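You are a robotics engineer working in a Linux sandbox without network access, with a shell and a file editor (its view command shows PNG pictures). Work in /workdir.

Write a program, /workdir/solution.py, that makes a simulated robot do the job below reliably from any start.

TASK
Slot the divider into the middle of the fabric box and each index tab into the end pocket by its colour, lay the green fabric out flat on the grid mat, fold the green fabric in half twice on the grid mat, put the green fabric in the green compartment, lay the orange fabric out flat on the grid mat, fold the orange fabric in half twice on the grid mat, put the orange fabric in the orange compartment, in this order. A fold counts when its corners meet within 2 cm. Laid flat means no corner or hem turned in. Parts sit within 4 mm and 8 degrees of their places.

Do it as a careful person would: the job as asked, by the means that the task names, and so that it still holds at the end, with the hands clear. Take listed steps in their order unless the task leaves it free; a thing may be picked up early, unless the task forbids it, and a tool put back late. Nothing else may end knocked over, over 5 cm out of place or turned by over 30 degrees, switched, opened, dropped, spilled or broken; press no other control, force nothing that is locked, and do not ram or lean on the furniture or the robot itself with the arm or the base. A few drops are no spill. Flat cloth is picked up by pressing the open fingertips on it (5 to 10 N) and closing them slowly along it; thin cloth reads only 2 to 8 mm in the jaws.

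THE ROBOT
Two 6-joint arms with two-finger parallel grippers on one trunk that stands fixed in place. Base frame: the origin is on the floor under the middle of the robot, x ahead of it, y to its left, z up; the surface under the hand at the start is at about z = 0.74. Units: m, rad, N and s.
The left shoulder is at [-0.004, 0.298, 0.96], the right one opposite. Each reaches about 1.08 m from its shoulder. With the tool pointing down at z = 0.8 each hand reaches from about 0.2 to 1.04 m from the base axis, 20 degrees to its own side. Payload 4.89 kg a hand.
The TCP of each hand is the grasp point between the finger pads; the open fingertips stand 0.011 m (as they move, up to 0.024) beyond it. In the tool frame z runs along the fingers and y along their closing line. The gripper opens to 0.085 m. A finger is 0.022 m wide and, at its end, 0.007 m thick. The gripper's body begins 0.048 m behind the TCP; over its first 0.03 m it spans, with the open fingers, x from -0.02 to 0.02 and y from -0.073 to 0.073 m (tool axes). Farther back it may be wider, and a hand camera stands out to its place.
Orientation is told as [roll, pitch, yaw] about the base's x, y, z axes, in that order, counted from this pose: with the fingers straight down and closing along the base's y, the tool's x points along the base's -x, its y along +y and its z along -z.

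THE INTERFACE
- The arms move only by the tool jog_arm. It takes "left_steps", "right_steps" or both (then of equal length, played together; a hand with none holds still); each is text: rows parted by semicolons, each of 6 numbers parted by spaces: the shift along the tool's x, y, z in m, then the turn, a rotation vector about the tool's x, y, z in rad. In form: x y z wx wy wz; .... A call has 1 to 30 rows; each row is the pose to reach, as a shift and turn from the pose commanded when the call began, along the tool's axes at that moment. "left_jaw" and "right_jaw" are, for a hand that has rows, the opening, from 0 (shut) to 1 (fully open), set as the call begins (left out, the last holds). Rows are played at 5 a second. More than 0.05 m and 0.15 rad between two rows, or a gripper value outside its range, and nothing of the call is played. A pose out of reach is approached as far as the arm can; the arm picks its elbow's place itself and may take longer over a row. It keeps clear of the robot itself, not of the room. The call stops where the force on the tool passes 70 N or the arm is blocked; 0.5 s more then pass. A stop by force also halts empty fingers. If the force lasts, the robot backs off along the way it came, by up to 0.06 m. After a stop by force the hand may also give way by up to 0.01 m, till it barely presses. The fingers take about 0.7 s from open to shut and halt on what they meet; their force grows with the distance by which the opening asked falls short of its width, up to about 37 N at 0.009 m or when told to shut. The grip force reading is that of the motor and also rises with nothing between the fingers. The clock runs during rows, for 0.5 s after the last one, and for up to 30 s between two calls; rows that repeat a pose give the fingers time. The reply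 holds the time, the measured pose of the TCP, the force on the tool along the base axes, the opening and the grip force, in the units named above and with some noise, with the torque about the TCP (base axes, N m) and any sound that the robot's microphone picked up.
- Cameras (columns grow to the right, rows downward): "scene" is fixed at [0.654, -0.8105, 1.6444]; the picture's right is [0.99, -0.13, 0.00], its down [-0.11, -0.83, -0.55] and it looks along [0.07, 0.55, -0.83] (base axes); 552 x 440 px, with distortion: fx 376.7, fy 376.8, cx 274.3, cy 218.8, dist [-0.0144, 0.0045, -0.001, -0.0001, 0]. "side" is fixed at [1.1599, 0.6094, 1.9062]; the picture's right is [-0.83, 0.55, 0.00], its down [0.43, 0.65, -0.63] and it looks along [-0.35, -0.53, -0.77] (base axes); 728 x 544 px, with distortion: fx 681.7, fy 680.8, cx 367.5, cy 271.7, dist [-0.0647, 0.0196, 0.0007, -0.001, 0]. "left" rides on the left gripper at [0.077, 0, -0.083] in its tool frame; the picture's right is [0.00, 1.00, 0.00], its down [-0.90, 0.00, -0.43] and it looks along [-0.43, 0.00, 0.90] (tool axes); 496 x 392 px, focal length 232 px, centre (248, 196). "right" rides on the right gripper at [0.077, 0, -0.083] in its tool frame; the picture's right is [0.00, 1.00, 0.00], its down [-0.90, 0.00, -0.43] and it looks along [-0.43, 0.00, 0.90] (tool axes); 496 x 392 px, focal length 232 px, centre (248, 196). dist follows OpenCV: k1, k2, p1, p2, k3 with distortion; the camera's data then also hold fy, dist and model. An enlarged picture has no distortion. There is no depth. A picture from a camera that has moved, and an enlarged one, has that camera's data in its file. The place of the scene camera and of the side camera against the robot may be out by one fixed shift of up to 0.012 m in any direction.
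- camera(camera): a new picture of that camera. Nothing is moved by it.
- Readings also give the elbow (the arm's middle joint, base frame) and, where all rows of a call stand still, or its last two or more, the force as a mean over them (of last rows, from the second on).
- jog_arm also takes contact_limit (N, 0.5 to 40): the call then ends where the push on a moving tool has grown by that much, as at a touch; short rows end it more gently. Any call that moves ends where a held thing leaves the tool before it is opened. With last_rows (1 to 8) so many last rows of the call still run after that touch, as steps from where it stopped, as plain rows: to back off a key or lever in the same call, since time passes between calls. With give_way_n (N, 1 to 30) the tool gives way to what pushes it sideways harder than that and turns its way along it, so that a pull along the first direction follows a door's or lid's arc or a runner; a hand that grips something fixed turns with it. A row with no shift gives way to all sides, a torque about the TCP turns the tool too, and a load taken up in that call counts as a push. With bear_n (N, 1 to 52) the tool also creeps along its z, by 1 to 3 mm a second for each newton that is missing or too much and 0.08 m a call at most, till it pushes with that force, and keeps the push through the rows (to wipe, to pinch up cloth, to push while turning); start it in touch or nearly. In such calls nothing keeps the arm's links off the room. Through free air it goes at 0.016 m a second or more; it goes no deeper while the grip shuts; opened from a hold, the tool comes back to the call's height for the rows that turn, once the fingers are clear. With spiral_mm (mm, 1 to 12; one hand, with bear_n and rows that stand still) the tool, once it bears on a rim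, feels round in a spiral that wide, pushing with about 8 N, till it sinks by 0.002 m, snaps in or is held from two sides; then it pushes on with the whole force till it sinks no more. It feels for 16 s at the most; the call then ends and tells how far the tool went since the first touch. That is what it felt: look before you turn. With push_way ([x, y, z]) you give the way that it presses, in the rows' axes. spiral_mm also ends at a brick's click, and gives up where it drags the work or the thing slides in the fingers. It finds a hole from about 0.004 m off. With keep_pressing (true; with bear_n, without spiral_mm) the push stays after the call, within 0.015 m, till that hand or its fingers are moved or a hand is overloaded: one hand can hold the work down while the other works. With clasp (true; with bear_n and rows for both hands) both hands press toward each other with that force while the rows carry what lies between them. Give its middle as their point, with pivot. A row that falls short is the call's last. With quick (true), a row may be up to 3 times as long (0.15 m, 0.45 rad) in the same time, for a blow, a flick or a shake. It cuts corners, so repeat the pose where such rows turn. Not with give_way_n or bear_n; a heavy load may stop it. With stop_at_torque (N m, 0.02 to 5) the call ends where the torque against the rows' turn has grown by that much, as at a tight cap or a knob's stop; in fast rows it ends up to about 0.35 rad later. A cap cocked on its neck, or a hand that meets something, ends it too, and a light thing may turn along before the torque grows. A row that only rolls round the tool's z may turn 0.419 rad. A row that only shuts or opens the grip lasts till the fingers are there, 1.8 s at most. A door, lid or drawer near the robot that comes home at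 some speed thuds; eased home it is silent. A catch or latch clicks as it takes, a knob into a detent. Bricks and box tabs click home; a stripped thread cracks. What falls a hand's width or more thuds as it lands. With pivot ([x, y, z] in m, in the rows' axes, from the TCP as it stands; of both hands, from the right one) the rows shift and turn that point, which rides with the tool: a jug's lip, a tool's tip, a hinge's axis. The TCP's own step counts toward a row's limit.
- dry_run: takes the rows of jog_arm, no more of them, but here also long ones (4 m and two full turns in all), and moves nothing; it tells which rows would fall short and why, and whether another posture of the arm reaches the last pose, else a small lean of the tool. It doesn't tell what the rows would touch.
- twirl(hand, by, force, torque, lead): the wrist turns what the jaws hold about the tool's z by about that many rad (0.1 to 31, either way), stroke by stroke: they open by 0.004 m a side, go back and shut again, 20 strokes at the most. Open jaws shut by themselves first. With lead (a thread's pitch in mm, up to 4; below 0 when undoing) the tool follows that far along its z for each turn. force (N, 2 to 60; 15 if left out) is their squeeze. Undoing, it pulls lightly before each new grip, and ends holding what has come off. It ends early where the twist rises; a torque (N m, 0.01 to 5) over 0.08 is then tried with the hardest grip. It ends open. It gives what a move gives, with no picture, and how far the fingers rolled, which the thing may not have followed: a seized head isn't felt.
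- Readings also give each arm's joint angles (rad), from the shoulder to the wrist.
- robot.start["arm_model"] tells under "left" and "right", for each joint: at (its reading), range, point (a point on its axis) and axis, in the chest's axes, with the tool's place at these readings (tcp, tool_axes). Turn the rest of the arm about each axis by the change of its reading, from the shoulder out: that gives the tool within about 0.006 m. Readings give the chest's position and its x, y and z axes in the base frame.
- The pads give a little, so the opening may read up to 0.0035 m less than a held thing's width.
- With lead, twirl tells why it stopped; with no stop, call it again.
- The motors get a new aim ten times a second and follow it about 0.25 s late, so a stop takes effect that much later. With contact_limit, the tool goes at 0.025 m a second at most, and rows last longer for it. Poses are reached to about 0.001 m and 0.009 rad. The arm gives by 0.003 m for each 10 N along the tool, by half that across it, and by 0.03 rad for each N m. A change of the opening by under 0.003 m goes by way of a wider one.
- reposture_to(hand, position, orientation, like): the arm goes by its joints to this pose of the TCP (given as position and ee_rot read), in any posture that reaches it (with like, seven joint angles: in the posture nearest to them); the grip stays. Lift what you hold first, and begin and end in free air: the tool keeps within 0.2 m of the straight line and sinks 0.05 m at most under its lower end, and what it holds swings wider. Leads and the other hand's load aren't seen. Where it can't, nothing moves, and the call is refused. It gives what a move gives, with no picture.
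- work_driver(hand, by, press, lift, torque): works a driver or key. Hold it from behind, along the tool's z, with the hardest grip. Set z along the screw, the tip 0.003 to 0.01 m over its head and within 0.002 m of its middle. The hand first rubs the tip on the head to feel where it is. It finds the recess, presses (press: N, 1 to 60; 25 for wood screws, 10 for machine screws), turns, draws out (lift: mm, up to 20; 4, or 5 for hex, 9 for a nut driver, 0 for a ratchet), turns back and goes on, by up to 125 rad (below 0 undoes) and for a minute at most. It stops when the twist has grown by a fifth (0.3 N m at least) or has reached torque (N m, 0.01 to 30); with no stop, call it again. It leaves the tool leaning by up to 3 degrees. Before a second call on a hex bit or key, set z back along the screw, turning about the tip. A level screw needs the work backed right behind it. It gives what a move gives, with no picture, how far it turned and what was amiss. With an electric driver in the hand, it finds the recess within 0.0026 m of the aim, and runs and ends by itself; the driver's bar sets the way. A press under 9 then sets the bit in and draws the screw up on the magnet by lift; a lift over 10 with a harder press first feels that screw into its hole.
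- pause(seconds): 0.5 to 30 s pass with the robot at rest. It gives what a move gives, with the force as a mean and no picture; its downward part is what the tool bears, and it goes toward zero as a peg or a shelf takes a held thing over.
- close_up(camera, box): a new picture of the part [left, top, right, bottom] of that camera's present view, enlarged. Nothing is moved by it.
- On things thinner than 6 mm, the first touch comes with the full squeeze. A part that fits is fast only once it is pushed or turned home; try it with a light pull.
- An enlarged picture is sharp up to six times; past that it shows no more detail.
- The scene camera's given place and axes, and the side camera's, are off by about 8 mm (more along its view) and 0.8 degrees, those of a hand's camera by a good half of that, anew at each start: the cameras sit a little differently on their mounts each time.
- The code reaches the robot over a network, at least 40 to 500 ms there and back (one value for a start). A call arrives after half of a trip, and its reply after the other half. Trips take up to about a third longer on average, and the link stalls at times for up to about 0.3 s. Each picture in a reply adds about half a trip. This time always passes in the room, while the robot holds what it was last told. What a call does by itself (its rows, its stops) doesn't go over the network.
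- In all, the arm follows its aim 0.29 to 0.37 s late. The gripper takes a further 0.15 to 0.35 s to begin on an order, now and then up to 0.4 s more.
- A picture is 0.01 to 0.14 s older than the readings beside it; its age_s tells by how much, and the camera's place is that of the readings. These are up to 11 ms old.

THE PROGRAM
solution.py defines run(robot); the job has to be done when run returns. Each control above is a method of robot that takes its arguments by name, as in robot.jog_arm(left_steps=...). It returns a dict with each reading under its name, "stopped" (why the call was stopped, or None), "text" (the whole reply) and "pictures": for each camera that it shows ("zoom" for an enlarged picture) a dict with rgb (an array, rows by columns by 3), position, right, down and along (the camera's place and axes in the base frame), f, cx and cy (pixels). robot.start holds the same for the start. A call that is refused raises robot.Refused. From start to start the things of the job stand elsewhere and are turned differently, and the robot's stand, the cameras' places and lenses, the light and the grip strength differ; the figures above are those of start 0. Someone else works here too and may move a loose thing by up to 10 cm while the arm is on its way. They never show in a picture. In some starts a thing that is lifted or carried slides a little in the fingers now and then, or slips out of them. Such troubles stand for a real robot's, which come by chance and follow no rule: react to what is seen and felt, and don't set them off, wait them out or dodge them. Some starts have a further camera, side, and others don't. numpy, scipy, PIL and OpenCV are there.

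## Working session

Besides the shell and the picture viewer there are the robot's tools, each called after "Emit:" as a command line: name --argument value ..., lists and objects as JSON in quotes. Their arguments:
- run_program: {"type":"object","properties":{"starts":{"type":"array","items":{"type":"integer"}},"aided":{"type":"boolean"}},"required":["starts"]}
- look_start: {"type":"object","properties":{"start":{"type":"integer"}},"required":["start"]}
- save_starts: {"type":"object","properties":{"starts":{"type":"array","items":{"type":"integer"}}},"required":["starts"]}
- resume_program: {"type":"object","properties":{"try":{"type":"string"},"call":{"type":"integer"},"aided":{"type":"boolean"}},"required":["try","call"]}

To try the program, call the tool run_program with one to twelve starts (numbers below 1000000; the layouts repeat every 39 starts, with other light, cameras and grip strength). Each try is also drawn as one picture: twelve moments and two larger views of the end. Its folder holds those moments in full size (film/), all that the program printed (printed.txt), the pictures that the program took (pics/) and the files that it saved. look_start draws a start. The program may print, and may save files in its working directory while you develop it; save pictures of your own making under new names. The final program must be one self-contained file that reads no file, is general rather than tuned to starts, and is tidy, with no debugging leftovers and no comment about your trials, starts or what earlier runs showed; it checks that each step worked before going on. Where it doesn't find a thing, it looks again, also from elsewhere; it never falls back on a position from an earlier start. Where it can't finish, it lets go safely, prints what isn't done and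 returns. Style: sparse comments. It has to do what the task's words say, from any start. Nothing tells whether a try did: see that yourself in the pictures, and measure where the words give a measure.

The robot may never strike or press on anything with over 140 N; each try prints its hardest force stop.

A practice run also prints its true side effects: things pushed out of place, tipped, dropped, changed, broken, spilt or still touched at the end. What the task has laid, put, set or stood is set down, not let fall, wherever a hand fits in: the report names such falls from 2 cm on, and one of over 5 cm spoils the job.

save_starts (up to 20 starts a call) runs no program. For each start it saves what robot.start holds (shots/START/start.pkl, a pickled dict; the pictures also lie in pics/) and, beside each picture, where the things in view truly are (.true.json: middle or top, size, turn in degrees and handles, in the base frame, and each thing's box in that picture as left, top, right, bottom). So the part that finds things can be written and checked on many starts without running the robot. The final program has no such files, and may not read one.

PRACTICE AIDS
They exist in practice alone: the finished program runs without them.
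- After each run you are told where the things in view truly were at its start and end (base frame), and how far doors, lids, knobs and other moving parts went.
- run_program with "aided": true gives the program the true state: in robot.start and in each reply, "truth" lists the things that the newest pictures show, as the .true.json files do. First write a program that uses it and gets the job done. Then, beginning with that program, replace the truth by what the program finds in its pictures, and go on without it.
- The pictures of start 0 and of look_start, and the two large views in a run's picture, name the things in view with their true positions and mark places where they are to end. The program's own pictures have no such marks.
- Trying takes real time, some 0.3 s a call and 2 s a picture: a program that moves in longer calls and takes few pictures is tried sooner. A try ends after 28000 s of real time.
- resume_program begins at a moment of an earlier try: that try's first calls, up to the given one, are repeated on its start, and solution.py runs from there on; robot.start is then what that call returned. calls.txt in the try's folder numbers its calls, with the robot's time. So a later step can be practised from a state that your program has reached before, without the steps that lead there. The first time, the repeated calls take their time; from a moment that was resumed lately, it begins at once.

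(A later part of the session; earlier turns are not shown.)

Emit:
run_program --starts '[0,1,2,3,4,5,6,7,8,9,10,11]' --aided true

```text
start 0: the program ran to its end; ended at 177 s after 61 calls; force stops 0; side effects: none; picture: runs/009_start0/film.png
truly, at the start (base frame, m): divider middle [0.939, -0.334, 0.779], turned -118.0 degrees; green index tab middle [0.877, -0.357, 0.774], turned -118.0 degrees; orange index tab middle [0.924, -0.269, 0.774], turned -118.0 degrees; green fabric middle [0.62, -0.487, 0.755]; grid mat top [0.725, -0.226, 0.74], turned -99.0 degrees; green compartment top [0.719, 0.069, 0.746], turned -99.0 degrees; orange fabric middle [0.807, -0.548, 0.756]; orange compartment top [0.891, 0.042, 0.746], turned -99.0 degrees; fabric box middle [0.805, 0.055, 0.765], turned -99.0 degrees
truly, at the end (base frame, m): divider middle [0.939, -0.334, 0.779], turned -118.0 degrees; green index tab middle [0.877, -0.357, 0.774], turned -118.0 degrees; orange index tab middle [0.924, -0.269, 0.774], turned -118.0 degrees; green fabric middle [0.682, -0.349, 0.751]; grid mat top [0.725, -0.226, 0.74], turned -99.0 degrees; green compartment top [0.719, 0.069, 0.746], turned -99.0 degrees; orange fabric middle [0.807, -0.548, 0.756]; orange compartment top [0.891, 0.042, 0.746], turned -99.0 degrees; divider block middle [0.92, -0.323, 0.75], turned -118.0 degrees; hat bobble middle [0.576, 0.332, 0.749], turned -99.0 degrees; doll bodice middle [0.655, 0.319, 0.758], turned -119.0 degrees; doll hat middle [0.743, 0.3, 0.748], turned -99.0 degrees; fabric box middle [0.805, 0.055, 0.765], turned -99.0 degrees; doll shoe middle [0.596, 0.419, 0.747], turned -129.0 degrees; striped doll stocking middle [0.677, 0.397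, 0.758], turned -99.0 degrees

start 1: the program ran to its end; ended at 139 s after 59 calls; force stops 0; side effects: none; picture: runs/009_start1/film.png
truly, at the start (base frame, m): divider middle [0.97, -0.267, 0.779], turned -123.0 degrees; green index tab middle [0.906, -0.285, 0.774], turned -123.0 degrees; orange index tab middle [0.96, -0.201, 0.774], turned -123.0 degrees; green fabric middle [0.62, -0.487, 0.755]; grid mat top [0.725, -0.226, 0.74], turned -99.0 degrees; green compartment top [0.719, 0.069, 0.746], turned -99.0 degrees; orange fabric middle [0.807, -0.548, 0.756]; orange compartment top [0.891, 0.042, 0.746], turned -99.0 degrees; fabric box middle [0.805, 0.055, 0.765], turned -99.0 degrees; doll bodice middle [0.655, 0.319, 0.758], turned -119.0 degrees; hat bobble middle [0.576, 0.332, 0.749], turned -99.0 degrees; doll hat middle [0.743, 0.3, 0.748], turned -99.0 degrees
truly, at the end (base frame, m): divider middle [0.97, -0.267, 0.779], turned -123.0 degrees; green index tab middle [0.906, -0.285, 0.774], turned -123.0 degrees; orange index tab middle [0.96, -0.201, 0.774], turned -123.0 degrees; green fabric middle [0.62, -0.487, 0.755]; grid mat top [0.725, -0.226, 0.74], turned -99.0 degrees; green compartment top [0.719, 0.069, 0.746], turned -99.0 degrees; orange fabric middle [0.704, -0.255, 0.744]; orange compartment top [0.891, 0.042, 0.746], turned -99.0 degrees; hat bobble middle [0.576, 0.332, 0.749], turned -99.0 degrees; divider block middle [0.951, -0.255, 0.75], turned -123.0 degrees; doll bodice middle [0.655, 0.319, 0.758], turned -119.0 degrees; fabric box middle [0.805, 0.055, 0.765], turned -99.0 degrees; doll hat middle [0.743, 0.3, 0.748], turned -99.0 degrees; doll shoe middle [0.596, 0.419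, 0.747], turned -129.0 degrees; striped doll stocking middle [0.677, 0.397, 0.758], turned -99.0 degrees

start 2: the program ran to its end; ended at 157 s after 60 calls; force stops 0; side effects: none; picture: runs/009_start2/film.png
truly, at the start (base frame, m): divider middle [1.008, -0.23, 0.779], turned -125.0 degrees; green index tab middle [0.943, -0.245, 0.774], turned -125.0 degrees; orange index tab middle [1.001, -0.164, 0.774], turned -125.0 degrees; green fabric middle [0.621, -0.487, 0.755]; grid mat top [0.725, -0.226, 0.74], turned -99.0 degrees; green compartment top [0.719, 0.069, 0.746], turned -99.0 degrees; orange fabric middle [0.807, -0.548, 0.756]; orange compartment top [0.891, 0.042, 0.746], turned -99.0 degrees; fabric box middle [0.805, 0.055, 0.765], turned -99.0 degrees; yellow doll t-shirt middle [0.694, -0.855, 0.761]; doll bodice middle [0.655, 0.319, 0.758], turned -119.0 degrees
truly, at the end (base frame, m): divider middle [1.008, -0.23, 0.779], turned -125.0 degrees; green index tab middle [0.943, -0.245, 0.774], turned -125.0 degrees; orange index tab middle [1.001, -0.164, 0.774], turned -125.0 degrees; green fabric middle [0.691, -0.277, 0.744]; grid mat top [0.725, -0.226, 0.74], turned -99.0 degrees; green compartment top [0.719, 0.069, 0.746], turned -99.0 degrees; orange fabric middle [0.807, -0.548, 0.756]; orange compartment top [0.891, 0.042, 0.746], turned -99.0 degrees; hat bobble middle [0.576, 0.332, 0.749], turned -99.0 degrees; doll bodice middle [0.655, 0.319, 0.758], turned -119.0 degrees; divider block middle [0.99, -0.217, 0.75], turned -125.0 degrees; doll hat middle [0.743, 0.3, 0.748], turned -99.0 degrees; fabric box middle [0.805, 0.055, 0.765], turned -99.0 degrees; doll shoe middle [0.596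, 0.419, 0.747], turned -129.0 degrees; striped doll stocking middle [0.677, 0.397, 0.758], turned -99.0 degrees

start 3: the program ran to its end; ended at 131 s after 57 calls; force stops 0; side effects: none; picture: runs/009_start3/film.png
truly, at the start (base frame, m): divider middle [1.013, -0.217, 0.779], turned -123.0 degrees; green index tab middle [0.949, -0.235, 0.774], turned -123.0 degrees; orange index tab middle [1.003, -0.151, 0.774], turned -123.0 degrees; green fabric middle [0.621, -0.487, 0.755]; grid mat top [0.725, -0.226, 0.74], turned -99.0 degrees; green compartment top [0.719, 0.069, 0.746], turned -99.0 degrees; orange fabric middle [0.807, -0.548, 0.756]; orange compartment top [0.891, 0.042, 0.746], turned -99.0 degrees; fabric box middle [0.805, 0.055, 0.765], turned -99.0 degrees; doll bodice middle [0.655, 0.319, 0.758], turned -119.0 degrees; doll hat middle [0.743, 0.3, 0.748], turned -99.0 degrees; hat bobble middle [0.576, 0.332, 0.749], turned -99.0 degrees; striped doll stocking middle [0.677, 0.397, 0.758], turned -99.0 degrees; doll flounce middle [0.761, 0.383, 0.747], turned -99.0 degrees; doll shoe middle [0.596, 0.419, 0.747], turned -129.0 degrees
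truly, at the end (base frame, m): divider middle [1.013, -0.217, 0.779], turned -123.0 degrees; green index tab middle [0.949, -0.235, 0.774], turned -123.0 degrees; orange index tab middle [1.003, -0.151, 0.774], turned -123.0 degrees; green fabric middle [0.621, -0.487, 0.755]; grid mat top [0.725, -0.226, 0.74], turned -99.0 degrees; green compartment top [0.719, 0.069, 0.746], turned -99.0 degrees; orange fabric middle [0.694, -0.24, 0.746]; orange compartment top [0.891, 0.042, 0.746], turned -99.0 degrees; hat bobble middle [0.576, 0.332, 0.749], turned -99.0 degrees; doll bodice middle [0.655, 0.319, 0.758], turned -119.0 degrees; divider block middle [0.995, -0.205, 0.75], turned -123.0 degrees; doll hat middle [0.743, 0.3, 0.748], turned -99.0 degrees; fabric box middle [0.805, 0.055, 0.765], turned -99.0 degrees; doll shoe middle [0.596, 0.419, 0.747], turned -129.0 degrees; striped doll stocking middle [0.677, 0.397, 0.758], turned -99.0 degrees

start 4: the program ran to its end; ended at 181 s after 61 calls; force stops 0; side effects: none; picture: runs/009_start4/film.png
truly, at the start (base frame, m): divider middle [0.938, -0.302, 0.779], turned -98.0 degrees; green index tab middle [0.887, -0.345, 0.774], turned -98.0 degrees; orange index tab middle [0.901, -0.246, 0.774], turned -98.0 degrees; green fabric middle [0.621, -0.487, 0.755]; grid mat top [0.725, -0.226, 0.74], turned -99.0 degrees; green compartment top [0.719, 0.069, 0.746], turned -99.0 degrees; orange fabric middle [0.807, -0.548, 0.756]; orange compartment top [0.891, 0.042, 0.746], turned -99.0 degrees; fabric box middle [0.805, 0.055, 0.765], turned -99.0 degrees; doll bodice middle [0.655, 0.319, 0.758], turned -119.0 degrees; hat bobble middle [0.576, 0.332, 0.749], turned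 -99.0 degrees; doll hat middle [0.743, 0.3, 0.748], turned -99.0 degrees
truly, at the end (base frame, m): divider middle [0.938, -0.302, 0.779], turned -98.0 degrees; green index tab middle [0.887, -0.345, 0.774], turned -98.0 degrees; orange index tab middle [0.901, -0.246, 0.774], turned -98.0 degrees; green fabric middle [0.693, -0.294, 0.747]; grid mat top [0.725, -0.226, 0.74], turned -99.0 degrees; green compartment top [0.719, 0.069, 0.746], turned -99.0 degrees; orange fabric middle [0.807, -0.548, 0.756]; orange compartment top [0.891, 0.042, 0.746], turned -99.0 degrees; divider block middle [0.916, -0.299, 0.75], turned -98.0 degrees; hat bobble middle [0.576, 0.332, 0.749], turned -99.0 degrees; doll bodice middle [0.655, 0.319, 0.758], turned -119.0 degrees; doll hat middle [0.743, 0.3, 0.748], turned -99.0 degrees; fabric box middle [0.805, 0.055, 0.765], turned -99.0 degrees; doll shoe middle [0.596, 0.419, 0.747], turned -129.0 degrees; striped doll stocking middle [0.677, 0.397, 0.758], turned -99.0 degrees

start 5: the program ran to its end; ended at 145 s after 58 calls; force stops 0; side effects: none; picture: runs/009_start5/film.png
truly, at the start (base frame, m): divider middle [0.961, -0.268, 0.779], turned -131.0 degrees; green index tab middle [0.895, -0.277, 0.774], turned -131.0 degrees; orange index tab middle [0.961, -0.201, 0.774], turned -131.0 degrees; green fabric middle [0.621, -0.487, 0.755]; grid mat top [0.725, -0.226, 0.74], turned -99.0 degrees; green compartment top [0.719, 0.069, 0.746], turned -99.0 degrees; orange fabric middle [0.807, -0.548, 0.756]; orange compartment top [0.891, 0.042, 0.746], turned -99.0 degrees; fabric box middle [0.805, 0.055, 0.765], turned -99.0 degrees
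truly, at the end (base frame, m): divider middle [0.961, -0.268, 0.779], turned -131.0 degrees; green index tab middle [0.895, -0.277, 0.774], turned -131.0 degrees; orange index tab middle [0.961, -0.201, 0.774], turned -131.0 degrees; green fabric middle [0.621, -0.487, 0.755]; grid mat top [0.725, -0.226, 0.74], turned -99.0 degrees; green compartment top [0.719, 0.069, 0.746], turned -99.0 degrees; orange fabric middle [0.699, -0.243, 0.748]; orange compartment top [0.891, 0.042, 0.746], turned -99.0 degrees; divider block middle [0.945, -0.254, 0.75], turned -131.0 degrees; hat bobble middle [0.576, 0.332, 0.749], turned -99.0 degrees; doll bodice middle [0.655, 0.319, 0.758], turned -119.0 degrees; doll hat middle [0.743, 0.3, 0.748], turned -99.0 degrees; fabric box middle [0.805, 0.055, 0.765], turned -99.0 degrees; doll shoe middle [0.596, 0.419, 0.747], turned -129.0 degrees; striped doll stocking middle [0.677, 0.397, 0.758], turned -99.0 degrees

start 6: the program ran to its end; ended at 169 s after 63 calls; force stops 0; side effects: none; picture: runs/009_start6/film.png
truly, at the start (base frame, m): divider middle [0.964, -0.304, 0.779], turned -101.0 degrees; green index tab middle [0.912, -0.344, 0.774], turned -101.0 degrees; orange index tab middle [0.93, -0.246, 0.774], turned -101.0 degrees; green fabric middle [0.621, -0.487, 0.755]; grid mat top [0.725, -0.226, 0.74], turned -99.0 degrees; green compartment top [0.719, 0.069, 0.746], turned -99.0 degrees; orange fabric middle [0.807, -0.548, 0.756]; orange compartment top [0.891, 0.042, 0.746], turned -99.0 degrees; fabric box middle [0.805, 0.055, 0.765], turned -99.0 degrees
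truly, at the end (base frame, m): divider middle [0.964, -0.304, 0.779], turned -101.0 degrees; green index tab middle [0.912, -0.344, 0.774], turned -101.0 degrees; orange index tab middle [0.93, -0.246, 0.774], turned -101.0 degrees; green fabric middle [0.706, -0.263, 0.748]; grid mat top [0.725, -0.226, 0.74], turned -99.0 degrees; green compartment top [0.719, 0.069, 0.746], turned -99.0 degrees; orange fabric middle [0.807, -0.548, 0.756]; orange compartment top [0.891, 0.042, 0.746], turned -99.0 degrees; divider block middle [0.942, -0.299, 0.75], turned -101.0 degrees; hat bobble middle [0.576, 0.332, 0.749], turned -99.0 degrees; doll bodice middle [0.655, 0.319, 0.758], turned -119.0 degrees; doll hat middle [0.743, 0.3, 0.748], turned -99.0 degrees; fabric box middle [0.805, 0.055, 0.765], turned -99.0 degrees; doll shoe middle [0.596, 0.419, 0.747], turned -129.0 degrees; striped doll stocking middle [0.677, 0.397, 0.758], turned -99.0 degrees

start 7: the program ran to its end; ended at 153 s after 61 calls; force stops 0; side effects: none; picture: runs/009_start7/film.png
truly, at the start (base frame, m): divider middle [0.964, -0.301, 0.779], turned -93.0 degrees; green index tab middle [0.918, -0.349, 0.774], turned -93.0 degrees; orange index tab middle [0.922, -0.249, 0.774], turned -93.0 degrees; green fabric middle [0.621, -0.487, 0.755]; grid mat top [0.725, -0.226, 0.74], turned -99.0 degrees; green compartment top [0.719, 0.069, 0.746], turned -99.0 degrees; orange fabric middle [0.807, -0.548, 0.756]; orange compartment top [0.891, 0.042, 0.746], turned -99.0 degrees; fabric box middle [0.805, 0.055, 0.765], turned -99.0 degrees; doll bodice middle [0.655, 0.319, 0.758], turned -119.0 degrees; hat bobble middle [0.576, 0.332, 0.749], turned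 -99.0 degrees
truly, at the end (base frame, m): divider middle [0.964, -0.301, 0.779], turned -93.0 degrees; green index tab middle [0.918, -0.349, 0.774], turned -93.0 degrees; orange index tab middle [0.922, -0.249, 0.774], turned -93.0 degrees; green fabric middle [0.621, -0.487, 0.755]; grid mat top [0.725, -0.226, 0.74], turned -99.0 degrees; green compartment top [0.719, 0.069, 0.746], turned -99.0 degrees; orange fabric middle [0.778, -0.226, 0.744]; orange compartment top [0.891, 0.042, 0.746], turned -99.0 degrees; divider block middle [0.942, -0.3, 0.75], turned -93.0 degrees; hat bobble middle [0.576, 0.332, 0.749], turned -99.0 degrees; doll bodice middle [0.655, 0.319, 0.758], turned -119.0 degrees; fabric box middle [0.805, 0.055, 0.765], turned -99.0 degrees; doll hat middle [0.743, 0.3, 0.748], turned -99.0 degrees; doll shoe middle [0.596, 0.419, 0.747], turned -129.0 degrees; striped doll stocking middle [0.677, 0.397, 0.758], turned -99.0 degrees

start 8: the program ran to its end; ended at 252 s after 105 calls; force stops 0; side effects: none; picture: runs/009_start8/film.png
truly, at the start (base frame, m): divider middle [0.99, -0.238, 0.779], turned -91.0 degrees; green index tab middle [0.946, -0.287, 0.774], turned -91.0 degrees; orange index tab middle [0.947, -0.187, 0.774], turned -91.0 degrees; green fabric middle [0.621, -0.487, 0.755]; grid mat top [0.725, -0.226, 0.74], turned -99.0 degrees; green compartment top [0.719, 0.069, 0.746], turned -99.0 degrees; orange fabric middle [0.807, -0.548, 0.756]; orange compartment top [0.891, 0.042, 0.746], turned -99.0 degrees; fabric box middle [0.805, 0.055, 0.765], turned -99.0 degrees; doll bodice middle [0.655, 0.319, 0.758], turned -119.0 degrees; doll hat middle [0.743, 0.3, 0.748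], turned -99.0 degrees; hat bobble middle [0.576, 0.332, 0.749], turned -99.0 degrees; striped doll stocking middle [0.677, 0.397, 0.758], turned -99.0 degrees
truly, at the end (base frame, m): divider middle [0.99, -0.238, 0.779], turned -91.0 degrees; green index tab middle [0.946, -0.287, 0.774], turned -91.0 degrees; orange index tab middle [0.947, -0.187, 0.774], turned -91.0 degrees; green fabric middle [0.722, 0.073, 0.752]; grid mat top [0.725, -0.226, 0.74], turned -99.0 degrees; green compartment top [0.719, 0.069, 0.746], turned -99.0 degrees; orange fabric middle [0.807, -0.548, 0.756]; orange compartment top [0.891, 0.042, 0.746], turned -99.0 degrees; fabric box middle [0.805, 0.055, 0.765], turned -99.0 degrees; doll bodice middle [0.655, 0.319, 0.758], turned -119.0 degrees; doll hat middle [0.743, 0.3, 0.748], turned -99.0 degrees; hat bobble middle [0.576, 0.332, 0.749], turned -99.0 degrees; striped doll stocking middle [0.677, 0.397, 0.758], turned -99.0 degrees; doll flounce middle [0.761, 0.383, 0.747], turned -99.0 degrees; doll shoe middle [0.596, 0.419, 0.747], turned -129.0 degrees; doll arm middle [0.858, 0.45, 0.78], turned -99.0 degrees

start 9: the program ran to its end; ended at 129 s after 54 calls; force stops 0; side effects: none; picture: runs/009_start9/film.png
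truly, at the start (base frame, m): divider middle [0.961, -0.227, 0.779], turned -111.0 degrees; green index tab middle [0.902, -0.258, 0.774], turned -111.0 degrees; orange index tab middle [0.938, -0.165, 0.774], turned -111.0 degrees; green fabric middle [0.621, -0.487, 0.755]; grid mat top [0.725, -0.226, 0.74], turned -99.0 degrees; green compartment top [0.719, 0.069, 0.746], turned -99.0 degrees; orange fabric middle [0.807, -0.548, 0.756]; orange compartment top [0.891, 0.042, 0.746], turned -99.0 degrees; fabric box middle [0.805, 0.055, 0.765], turned -99.0 degrees; doll bodice middle [0.655, 0.319, 0.758], turned -119.0 degrees; doll hat middle [0.743, 0.3, 0.748], turned -99.0 degrees; hat bobble middle [0.576, 0.332, 0.749], turned -99.0 degrees; striped doll stocking middle [0.677, 0.397, 0.758], turned -99.0 degrees; doll flounce middle [0.761, 0.383, 0.747], turned -99.0 degrees; doll shoe middle [0.596, 0.419, 0.747], turned -129.0 degrees
truly, at the end (base frame, m): divider middle [0.961, -0.227, 0.779], turned -111.0 degrees; green index tab middle [0.902, -0.258, 0.774], turned -111.0 degrees; orange index tab middle [0.938, -0.165, 0.774], turned -111.0 degrees; green fabric middle [0.621, -0.487, 0.755]; grid mat top [0.725, -0.226, 0.74], turned -99.0 degrees; green compartment top [0.719, 0.069, 0.746], turned -99.0 degrees; orange fabric middle [0.719, -0.112, 0.754]; orange compartment top [0.891, 0.042, 0.746], turned -99.0 degrees; divider block middle [0.941, -0.219, 0.75], turned -111.0 degrees; hat bobble middle [0.576, 0.332, 0.749], turned -99.0 degrees; doll bodice middle [0.655, 0.319, 0.758], turned -119.0 degrees; doll hat middle [0.743, 0.3, 0.748], turned -99.0 degrees; fabric box middle [0.805, 0.055, 0.765], turned -99.0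 degrees; doll shoe middle [0.596, 0.419, 0.747], turned -129.0 degrees; striped doll stocking middle [0.677, 0.397, 0.758], turned -99.0 degrees

start 10: the program ran to its end; ended at 155 s after 61 calls; force stops 0; side effects: none; picture: runs/009_start10/film.png
truly, at the start (base frame, m): divider middle [0.974, -0.216, 0.779], turned -102.0 degrees; green index tab middle [0.921, -0.256, 0.774], turned -102.0 degrees; orange index tab middle [0.941, -0.158, 0.774], turned -102.0 degrees; green fabric middle [0.62, -0.487, 0.755]; grid mat top [0.725, -0.226, 0.74], turned -99.0 degrees; green compartment top [0.719, 0.069, 0.746], turned -99.0 degrees; orange fabric middle [0.807, -0.548, 0.756]; orange compartment top [0.891, 0.042, 0.746], turned -99.0 degrees; doll head middle [0.611, 0.523, 0.756], turned -69.0 degrees; doll shoe middle [0.596, 0.419, 0.747], turned -129.0 degrees; hat bobble middle [0.576, 0.332, 0.749], turned -99.0 degrees; doll shoe middle [0.629, 0.628, 0.747], turned -74.0 degrees; striped doll stocking middle [0.677, 0.397, 0.758], turned -99.0 degrees; doll bodice middle [0.655, 0.319, 0.758], turned -119.0 degrees; doll plinth middle [0.735, 0.504, 0.783], turned -99.0 degrees; striped doll stocking middle [0.713, 0.624, 0.758], turned -99.0 degrees
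truly, at the end (base frame, m): divider middle [0.974, -0.216, 0.779], turned -102.0 degrees; green index tab middle [0.921, -0.256, 0.774], turned -102.0 degrees; orange index tab middle [0.941, -0.158, 0.774], turned -102.0 degrees; green fabric middle [0.703, -0.301, 0.749]; grid mat top [0.725, -0.226, 0.74], turned -99.0 degrees; green compartment top [0.719, 0.069, 0.746], turned -99.0 degrees; orange fabric middle [0.807, -0.548, 0.756]; orange compartment top [0.891, 0.042, 0.746], turned -99.0 degrees; hat bobble middle [0.576, 0.332, 0.749], turned -99.0 degrees; divider block middle [0.953, -0.212, 0.75], turned -102.0 degrees; doll bodice middle [0.655, 0.319, 0.758], turned -119.0 degrees; doll hat middle [0.743, 0.3, 0.748], turned -99.0 degrees; fabric box middle [0.805, 0.055, 0.765], turned -99.0 degrees; doll shoe middle [0.596, 0.419, 0.747], turned -129.0 degrees; striped doll stocking middle [0.677, 0.397, 0.758], turned -99.0 degrees

start 11: the program ran to its end; ended at 143 s after 56 calls; force stops 0; side effects: none; picture: runs/009_start11/film.png
truly, at the start (base frame, m): divider middle [0.984, -0.234, 0.779], turned -124.0 degrees; green index tab middle [0.92, -0.252, 0.774], turned -124.0 degrees; orange index tab middle [0.976, -0.168, 0.774], turned -124.0 degrees; green fabric middle [0.62, -0.487, 0.755]; grid mat top [0.725, -0.226, 0.74], turned -99.0 degrees; green compartment top [0.719, 0.069, 0.746], turned -99.0 degrees; orange fabric middle [0.807, -0.548, 0.756]; orange compartment top [0.891, 0.042, 0.746], turned -99.0 degrees; fabric box middle [0.805, 0.055, 0.765], turned -99.0 degrees; doll bodice middle [0.655, 0.319, 0.758], turned -119.0 degrees; hat bobble middle [0.576, 0.332, 0.749],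 turned -99.0 degrees; doll hat middle [0.743, 0.3, 0.748], turned -99.0 degrees
truly, at the end (base frame, m): divider middle [0.984, -0.234, 0.779], turned -124.0 degrees; green index tab middle [0.92, -0.252, 0.774], turned -124.0 degrees; orange index tab middle [0.976, -0.168, 0.774], turned -124.0 degrees; green fabric middle [0.62, -0.487, 0.755]; grid mat top [0.725, -0.226, 0.74], turned -99.0 degrees; green compartment top [0.719, 0.069, 0.746], turned -99.0 degrees; orange fabric middle [0.708, -0.29, 0.747]; orange compartment top [0.891, 0.042, 0.746], turned -99.0 degrees; hat bobble middle [0.576, 0.332, 0.749], turned -99.0 degrees; divider block middle [0.966, -0.222, 0.75], turned -124.0 degrees; doll bodice middle [0.655, 0.319, 0.758], turned -119.0 degrees; doll hat middle [0.743, 0.3, 0.748], turned -99.0 degrees; fabric box middle [0.805, 0.055, 0.765], turned -99.0 degrees; doll shoe middle [0.596, 0.419, 0.747], turned -129.0 degrees; striped doll stocking middle [0.677, 0.397, 0.758], turned -99.0 degrees
```

```bash
cd /workdir && for s in 0 2 4 6 8 10 1 3 5 7 9 11; do echo "== $s"; cut -c1-260 runs/009_start$s/notes.txt | sed 's/array(//g; s/np.float64(//g' ; done; cat tools/logmont.py tools/lib.py
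```

```text
== 0
[4 8 8] OFF right 0.0060 0.005 None time: 8.1 left_position: [0.5003, 0.1212, 1.0499] left_ee_rot: [0.0, 0.0, 0.0] left_wrist_force: [0.1, 0.3, -0.4] left_moment: [0.01, 0.01, -0.02] left_gripper_width: 0.0853 left_gripper_force: 0.1 le
[9 19 25] cloth 0.015816 [([-0.1076, -0.1711]), 0.88), 0.0)]
[9 19 25] draw_out 0
[14 37 66] pinched [('right', 0.002, 6.8)]
[23 64 156] cloth 0.038161 [([-0.0517,  0.0957]), 0.95), 0.0)), ([-0.0115, -0.2231]), 0.42), 0.0))]
[23 64 156] draw_out 1.5707963267948966
[28 80 192] pinched [('right', 0.0022, 4.3)]
[36 103 281] cloth 0.027066999999999997 [([-0.0007,  0.1141]), 0.76), 0.004)), ([-0.0849,  0.0378]), 0.28), 0.003))]
[36 103 281] draw_out 0
[41 118 309] pinched [('right', 0.0016, 33.4)]
[49 139 389] cloth 0.021178 []
[49 139 389] draw_out 1.5707963267948966
[54 155 436] pinched [('right', 0.0015, 12.8)]
[62 176 491] cloth 0.017117999999999998 [([-0.0971, -0.0764]), 0.35), 0.005))]
== 2
[9 17 25] cloth 0.015844 [([-0.107 , -0.1724]), 0.9), 0.0), ([-0.0318, -0.3653]), 0.77), 0.003))]
[9 17 25] draw_out 0
[14 33 64] pinched [('right', 0.0023, 6.1)]
[23 57 157] cloth 0.038294999999999996 [([-0.0213,  0.0915]), 0.92), 0.0)), ([-0.1742, -0.0354]), 0.89), 0.001))]
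[23 57 157] lay_out
[28 74 205] pinched [('left', 0.0014, 28.8), ('right', 0.0, 0.3)]
[28 74 205] the green fabric is not in the fingers
[34 86 231] cloth 0.039556999999999995 [([-0.1811, -0.0263]), 0.61), 0.003))]
[34 86 231] draw_out 1.5707963267948966
[39 100 283] pinched [('right', 0.0022, 3.0)]
[48 125 376] cloth 0.025818999999999998 [([-0.0072, -0.2018]), 0.27), 0.001))]
[48 125 376] draw_out 0
[53 138 421] pinched [('right', 0.0021, 8.5)]
[61 157 468] cloth 0.033155 [([-0.1177,  0.0888]), 0.61), 0.0)]
== 4
[9 19 25] cloth 0.015625 [([-0.1084, -0.171 ]), 0.88), 0.0)]
[9 19 25] draw_out 0
[14 38 83] pinched [('right', 0.0021, 8.7)]
[23 65 192] cloth 0.042430999999999996 [([0.0003, 0.1017]), 0.95), 0.0), ([-0.15 , -0.029]), 0.77), 0.006)), ([-0.0077, -0.2175]), 0.38), 0.001))]
[23 65 192] draw_out 1.5707963267948966
[28 77 219] pinched [('right', 0.0018, 21.7)]
[36 100 321] cloth 0.025924 [([-0.0162,  0.1025]), 0.62), 0.006)), ([ 0.0172, -0.1855]), 0.37), 0.003)), ([-0.0946,  0.0269]), 0.23), 0.002))]
[36 100 321] draw_out 0
[41 119 373] pinched [('right', 0.0021, 8.0)]
[49 142 445] cloth 0.029314 []
[49 142 445] draw_out 1.5707963267948966
[54 158 500] pinched [('right', 0.0031, 5.7)]
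[62 180 570] cloth 0.022151999999999998 [([-0.1122, -0.0012]), 0.2), 0.002))]
== 6
[9 18 24] cloth 0.015961 [([-0.1105, -0.1704]), 0.89), 0.0), ([-0.0368, -0.3644]), 0.76), 0.003)), ([-0.0005, -0.3107]), 0.46), 0.0)]
[9 18 24] draw_out 0
[14 31 61] pinched [('right', 0.0013, 25.6)]
[23 55 149] cloth 0.027819 [([-0.0892,  0.0158]), 0.58), 0.0), ([0.0639, 0.0761]), 0.46), 0.002))]
[23 55 149] draw_out 1.5707963267948966
[28 69 195] pinched [('right', 0.0021, 12.9)]
[37 94 308] cloth 0.02128 [([0.057 , 0.0292]), 0.21), 0.001))]
[37 94 308] draw_out 0
[42 110 346] pinched [('right', 0.0019, 15.0)]
[51 134 443] cloth 0.0389 [([-0.0035,  0.1172]), 0.87), 0.009)), ([0.0867, 0.0164]), 0.4), 0.001))]
[51 134 443] draw_out 1.5707963267948966
[56 148 478] pinched [('right', 0.0016, 13.3)]
[64 169 532] cloth 0.028522 [([-0.0077,  0.1136]), 0.49), 0.001)), ([ 0.0003, -0.1793]), 0.47), 0.001))]
== 8
[9 16 24] cloth 0.016000999999999998 [([-0.1077, -0.1704]), 0.9), 0.0), ([-0.0352, -0.3638]), 0.72), 0.002)), ([ 0.0019, -0.3109]), 0.41), 0.0)]
[9 16 24] draw_out 0
[14 30 61] pinched [('right', 0.0017, 33.7)]
[23 55 149] cloth 0.050542 [([ 0.1439, -0.0114]), 0.92), 0.0), ([-0.0413,  0.1402]), 0.89), 0.002)), ([-0.0118, -0.1885]), 0.81), 0.0)]
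[23 55 150] lay_out
[28 72 195] pinched [('right', 0.0, 0.0), ('left', 0.0017, 12.0)]
[28 72 195] the green fabric is not in the fingers
[34 82 214] cloth 0.051351 [([ 0.1432, -0.0021]), 0.87), 0.002)), ([-0.0137, -0.1873]), 0.75), 0.003)), ([-0.039,  0.15 ]), 0.46), 0.012))]
[34 82 216] lay_out
[39 96 241] pinched [('right', 0.0014, 33.9), ('left', 0.0016, 34.0)]
[41 100 268] pull -0.006 0.14811275365375334
[42 102 274] pull 0.0 0.4620832484130824
[43 103 278] pull 0.006 3.2229906054789286
[52 122 341] cloth 0.059260999999999994 [([-0.1261,  0.1303]), 0.93), 0.0)), ([-0.1278, -0.112 ]), 0.91), 0.0)), ([ 0.1113, -0.1147]), 0.9), 0.0)), ([0.1187, 0.1297]), np
[52 122 344] lay_out
[57 141 386] pinched [('left', 0.0003, 0.0), ('right', 0.0017, 33.7)]
[57 141 386] the green fabric is not in the fingers
[63 152 407] cloth 0.058612 [([ 0.1051, -0.1179]), 0.9), 0.0), ([-0.131,  0.124]), 0.72), 0.006)), ([0.1105, 0.1248]), 0.67), 0.019)), ([-0.136 , -0.1101]), 0.62), np.flo
[63 152 407] box ([ 0.7125, -0.22  ,  0.742 ]), [ 0.9842, -0.1769,  0.    ]), 0.24263117285507455, 0.2447313010223215)
[68 168 456] pinched [('left', 0.0019, 9.7), ('right', 0.0014, 28.4)]
[76 186 511] box ([ 0.7093, -0.2017,  0.742 ]), [ 0.76  ,  0.6499, -0.    ]), 0.24605092591078478, 0.12305379153382394)
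[81 203 551] OFF left 0.0064 0.004 None time: 203.0 left_position: [0.6852, -0.1682, 0.7867] left_ee_rot: [-0.002, -0.381, -0.86] left_wrist_force: [0.0, 0.0, 0.2] left_moment: [-0.01, -0.01, 0.02] left_gripper_width: 0.0029 left_gripper_fo
[81 203 551] pinched [('left', 0.0029, 9.0), ('right', 0.0027, 13.0)]
[89 219 601] box ([ 0.6676, -0.171 ,  0.742 ]), [ 0.7222,  0.6917, -0.    ]), 0.12359957315432096, 0.12405050997264917)
[99 237 627] pinched [('left', 0.003, 33.8)]
== 10
[9 15 22] cloth 0.01596 [([-0.1106, -0.1692]), 0.91), 0.0)), ([-0.0393, -0.3629]), 0.7), 0.002))]
[9 15 22] draw_out 0
[14 31 73] pinched [('right', 0.002, 6.1)]
[23 54 167] cloth 0.047021 [([-0.0308,  0.1285]), 0.96), 0.0), ([-0.0129, -0.1912]), 0.84), 0.002)), ([ 0.1036, -0.0052]), 0.55), 0.0)]
[23 54 167] draw_out 1.5707963267948966
[28 67 203] pinched [('right', 0.0021, 4.8)]
[36 88 281] cloth 0.032008 [([ 0.0957, -0.0599]), 0.94), 0.0)), ([0.0328, 0.0477]), 0.89), 0.002)), ([ 0.0339, -0.1666]), 0.26), 0.0)]
[36 88 281] draw_out 0
[41 102 326] pinched [('right', 0.0008, 0.0)]
[49 121 368] cloth 0.032 [([ 0.1038, -0.0617]), 0.93), 0.002)), ([0.0445, 0.0487]), 0.91), 0.002)), ([ 0.0524, -0.1808]), 0.43), 0.0), ([-0.0059, -0.1924]), 0.29), np.flo
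[49 121 368] draw_out 1.5707963267948966
[54 136 406] pinched [('right', 0.0021, 4.7)]
[62 154 505] cloth 0.02136 [([0.0586, 0.0196]), 0.66), 0.0)), ([ 0.0693, -0.0755]), 0.61), 0.003)), ([-0.0176,  0.0399]), 0.4), 0.0), ([ 0.0314, -0.1765]), 0.33), np.floa
== 1
[9 17 22] cloth 0.017818 [([ 0.0714, -0.4229]), 0.66), 0.002))]
[9 17 22] draw_out 0.0
[14 30 64] pinched [('right', 0.0018, 12.7)]
[23 51 140] cloth 0.022470999999999998 [([ 0.0547, -0.1264]), 0.8), 0.0), ([-0.0826,  0.0457]), 0.66), 0.0), ([ 0.0217, -0.0148]), 0.28), 0.009))]
[23 51 140] draw_out 1.5707963267948966
[28 66 185] pinched [('right', 0.0011, 7.6)]
[36 86 291] cloth 0.022175 [([ 0.0483, -0.0932]), 0.67), 0.004))]
[36 86 291] draw_out 3.141592653589793
[41 96 317] pinched [('right', 0.0013, 37.9)]
[49 116 398] cloth 0.043019999999999996 [([-0.1774, -0.0326]), 0.95), 0.002)), ([0.0156, 0.1232]), 0.57), 0.023))]
[49 116 398] lay_out
[54 130 435] pinched [('left', 0.0016, 37.3), ('right', 0.0001, 0.0)]
[54 130 435] the orange fabric is not in the fingers
[60 139 448] cloth 0.043286 [([-0.1704, -0.0218]), 0.83), 0.007)), ([0.0129, 0.1324]), 0.19), 0.026))]
== 3
[9 16 23] cloth 0.018125 [([ 0.0707, -0.4233]), 0.68), 0.002))]
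[9 16 23] draw_out 1.5707963267948966
[14 26 65] pinched [('right', 0.0016, 28.3)]
[23 49 168] cloth 0.015491999999999999 [([-0.0444, -0.0357]), 0.88), 0.007)), ([0.0464, 0.0197]), 0.62), 0.003))]
[23 49 168] draw_out 3.141592653589793
[28 64 225] pinched [('right', 0.002, 10.0)]
[36 83 309] cloth 0.025779999999999997 [([ 0.0852, -0.0749]), 0.97), 0.0), ([-0.0848,  0.0824]), 0.93), 0.0)), ([-0.1481,  0.028 ]), 0.68), 0.003))]
[36 83 310] lay_out
[41 99 361] pinched [('right', 0.0, 0.7), ('left', 0.0012, 5.6)]
[41 99 361] the orange fabric is not in the fingers
[47 107 382] cloth 0.026078 [([ 0.0915, -0.0792]), 0.94), 0.0)), ([-0.0836,  0.086 ]), 0.7), 0.0), ([-0.1487,  0.0241]), 0.51), 0.003))]
[47 107 382] lay_out
[52 122 447] pinched [('right', 0.0015, 30.6), ('left', 0.0, 1.0)]
[52 122 447] the orange fabric is not in the fingers
[58 131 469] cloth 0.025620999999999998 [([ 0.1028, -0.0806]), 0.8), 0.004)), ([-0.0858,  0.094 ]), 0.77), 0.0), ([-0.1397,  0.0284]), 0.46), 0.003))]
== 5
[9 17 26] cloth 0.017794 [([ 0.0688, -0.4239]), 0.68), 0.002))]
[9 17 26] draw_out 3.141592653589793
[14 32 90] pinched [('right', 0.0018, 6.4)]
[23 55 163] cloth 0.022764 [([-0.0904, -0.1103]), 0.9), 0.001)), ([0.0397, 0.106 ]), 0.43), 0.01))]
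[23 55 163] draw_out 0.0
[28 69 202] pinched [('right', 0.0, 0.0)]
[28 69 202] the orange fabric is not in the fingers
[32 76 210] cloth 0.023014 [([-0.0884, -0.1119]), 0.81), 0.0), ([-0.0456,  0.0758]), 0.45), 0.006)), ([0.0378, 0.1063]), 0.36), 0.011))]
[32 76 210] draw_out 1.5707963267948966
[37 90 242] pinched [('right', 0.0018, 13.3)]
[46 115 347] cloth 0.023875999999999998 [([0.0092, 0.1076]), 0.96), 0.0))]
[46 115 347] draw_out 3.141592653589793
[51 128 395] pinched [('right', 0.0015, 13.7)]
[59 145 472] cloth 0.022196999999999998 [([ 0.0505, -0.035 ]), 0.92), 0.002)), ([0.0044, 0.13  ]), 0.65), 0.002)), ([ 0.0176, -0.1212]), 0.29), 0.005))]
== 7
[9 18 24] cloth 0.017917 [([ 0.0697, -0.4234]), 0.67), 0.001))]
[9 18 24] draw_out 0.0
[14 33 66] pinched [('right', 0.0009, 0.1)]
[23 55 84] cloth 0.002216 []
[23 55 84] draw_out 1.5707963267948966
[28 69 131] pinched [('right', 0.0, 0.0)]
[28 69 131] the orange fabric is not in the fingers
[32 74 138] cloth 0.0029219999999999997 []
[32 74 138] draw_out 3.141592653589793
[37 90 194] pinched [('right', 0.0017, 7.0)]
[46 112 282] cloth 0.029588999999999997 [([0.073, 0.066]), 0.96), 0.0), ([-0.0961,  0.1126]), 0.92), 0.002)), ([-0.0114, -0.1447]), 0.73), 0.0), ([-0.0765, -0.1185]), 0.45), np.floa
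[46 112 283] lay_out
[51 130 355] pinched [('right', 0.0022, 11.1), ('left', 0.002, 8.7)]
[53 134 385] pull -0.006 5.304379018697357
[62 152 457] cloth 0.036060999999999996 [([-0.0559,  0.1147]), 0.92), 0.003)), ([ 0.1142, -0.1076]), 0.62), 0.011)), ([0.1287, 0.1228]), 0.55), 0.001))]
== 9
[9 18 23] cloth 0.017802 [([ 0.0658, -0.425 ]), 0.66), 0.002))]
[9 18 23] draw_out 1.5707963267948966
[14 31 91] pinched [('right', 0.0019, 9.9)]
[23 56 195] cloth 0.013892999999999999 [([-0.0022,  0.0107]), 0.27), 0.013)), ([0.0666, 0.0026]), 0.25), 0.016))]
[23 56 195] draw_out 3.141592653589793
[28 69 255] pinched [('right', 0.0021, 10.2)]
[36 87 347] cloth 0.023937 [([ 0.0974, -0.0377]), 0.92), 0.001)), ([-0.0252,  0.0501]), 0.35), 0.0))]
[36 87 347] draw_out 0.0
[41 101 384] pinched [('right', 0.0013, 5.7)]
[42 108 420] OFF right 0.0163 0.135 stopped in row 28 (right hand): the held thing left the tool; the commanded pose is now the measured one time: 107.5 left_position: [0.4998, 0.1203, 1.0505] left_ee_rot: [0.0, 0.0, 0.0] left_wrist_force: [0.0, -0.2, 0.4] lef
[42 108 420] the orange fabric is not in the fingers
[46 112 428] cloth 0.017561999999999998 [([-0.0591,  0.0042]), 0.53), 0.003)), ([0.0741, 0.1519]), 0.34), 0.003))]
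[46 112 428] draw_out 1.5707963267948966
[51 125 480] pinched [('right', 0.0, 0.2)]
[51 125 480] the orange fabric is not in the fingers
[55 129 487] cloth 0.019396 [([-0.0595, -0.0048]), 0.63), 0.0))]
== 11
[9 17 24] cloth 0.017769 [([ 0.0695, -0.4242]), 0.64), 0.002))]
[9 17 24] draw_out 3.141592653589793
[14 32 92] pinched [('right', 0.0004, 0.0)]
[14 32 92] the orange fabric is not in the fingers
[18 39 101] cloth 0.002229 []
[18 39 101] draw_out 0.0
[23 52 161] pinched [('right', 0.0018, 8.2)]
[31 73 258] cloth 0.015962999999999998 [([ 0.1023, -0.1067]), 0.67), 0.004)), ([-0.0226, -0.2037]), 0.17), 0.01))]
[31 73 258] draw_out 1.5707963267948966
[36 84 298] pinched [('right', 0.0017, 38.5)]
[44 104 384] cloth 0.024449 [([-0.0016, -0.1913]), 0.82), 0.003)), ([ 0.1058, -0.0314]), 0.54), 0.0)]
[44 104 384] draw_out 3.141592653589793
[49 120 445] pinched [('right', 0.0018, 14.2)]
[57 143 534] cloth 0.028817 []
import sys,pickle,numpy as np
from PIL import Image, ImageDraw
def mont(ims,cols,w,h,out,labels=None):
    W=Image.new('RGB',(w*cols,h*((len(ims)+cols-1)//cols)))
    for k,i in enumerate(ims):
        i=Image.fromarray(i); s=min(w/i.size[0],h/i.size[1]); i=i.resize((int(i.size[0]*s),int(i.size[1]*s)),Image.LANCZOS)
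        if labels: ImageDraw.Draw(i).text((2,2),str(labels[k]),fill=(255,255,0))
        W.paste(i,(w*(k%cols),h*(k//cols)))
    W.save(out)
if __name__=='__main__':
    out,cols,w,h,tags=sys.argv[1],int(sys.argv[2]),int(sys.argv[3]),int(sys.argv[4]),sys.argv[5].split(',')
    ims=[];L=[]
    for r in sys.argv[6:]:
        for k,e in enumerate(pickle.load(open(r+'/log.pkl','rb'))):
            if tags==['all'] or e['tag'] in tags: ims.append(e['pic']['rgb']);L.append('%s %d %s'%(r.split('start')[-1],k,e['tag']))
    mont(ims,cols,w,h,out,L)
import glob,sys,pickle,os
sys.path.insert(0,'/workdir/tools')
from logmont import mont
for f in sorted(glob.glob('/workdir/src/[0-9]*.py')): exec(compile(open(f).read(),f,'exec'))
np.set_printoptions(precision=4,suppress=True,linewidth=200)
def start(s): return pickle.load(open(f'/workdir/shots/{s}/start.pkl','rb'))
def log(r): return pickle.load(open(glob.glob(f'/workdir/runs/{r}')[0]+'/log.pkl','rb'))
def asview(e):
    v=View.__new__(View); v.__dict__.update(e['view'])
    if 'tool' in e['view']: v.tool=Frame(*e['view']['tool'])
    return v
def draw_mask(v,m,c=(255,255,0)):
    im=v.rgb.copy() if isinstance(v,View) else v
    cv2.drawContours(im,cv2.findContours(m.astype(np.uint8),cv2.RETR_LIST,cv2.CHAIN_APPROX_NONE)[0],-1,c,1); return im
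MATF=Frame.flat([.725,-.226,.742],np.radians(-9))
def draw_cloth(v,c,crop=True):
    px=v.project(c.chart.points).astype(np.float32); im=cv2.remap(v.rgb,px,None,cv2.INTER_LINEAR)
    for p,h in zip(c.chart.cell(c.edge),c.hem): cv2.circle(im,tuple(int(round(x)) for x in p),0,(255,255,0) if h else (255,0,255),-1)
    for k in c.corners:
        a,b=(tuple(int(x) for x in c.chart.cell(q)) for q in (k.tip,k.tip+0.03*k.inward)); cv2.line(im,a,b,(255,0,0),2)
    for k in c.corners:
        for j in c.corners:
            if k is not j and c.joined(k,j): cv2.line(im,*[tuple(int(x) for x in c.chart.cell(q.tip+0.03*q.inward)) for q in (k,j)],(0,255,255),1)
    im=im[::-1].copy()
    for k in c.corners:
        x,y=c.chart.cell(k.tip+0.04*k.inward); cv2.putText(im,'%.2f/%d'%(k.merit,k.missing*1000),(int(x)-30,im.shape[0]-int(y)),0,0.45,(255,255,255),2); cv2.putText(im,'%.2f/%d'%(k.merit,k.missing*1000),(int(x)-30,im.shape[0]-int(y)),0,0.45,(0,0,0),1)
    if crop:
        x,y=c.chart.cell(c.middle); y=im.shape[0]-y; r=190
        im=cv2.getRectSubPix(im,(2*r,2*r),(float(x),float(y)))
    return im
def colour_of(v):
    ch=Chart(MATF.p,(.13,.13),.003); return max(('green','orange'),key=lambda c:ch.draw(v,dyed(v,c)).sum())
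```

```bash
cd /workdir && python3 tools/logmont.py view/a.png 5 340 270 survey runs/009_start{0,2,4,6,8,10} && python3 tools/logmont.py view/b.png 4 450 350 sheet,halves,fold1,fold2,fold2c,packet,stowed runs/009_start8
```

```text
(no output)
```

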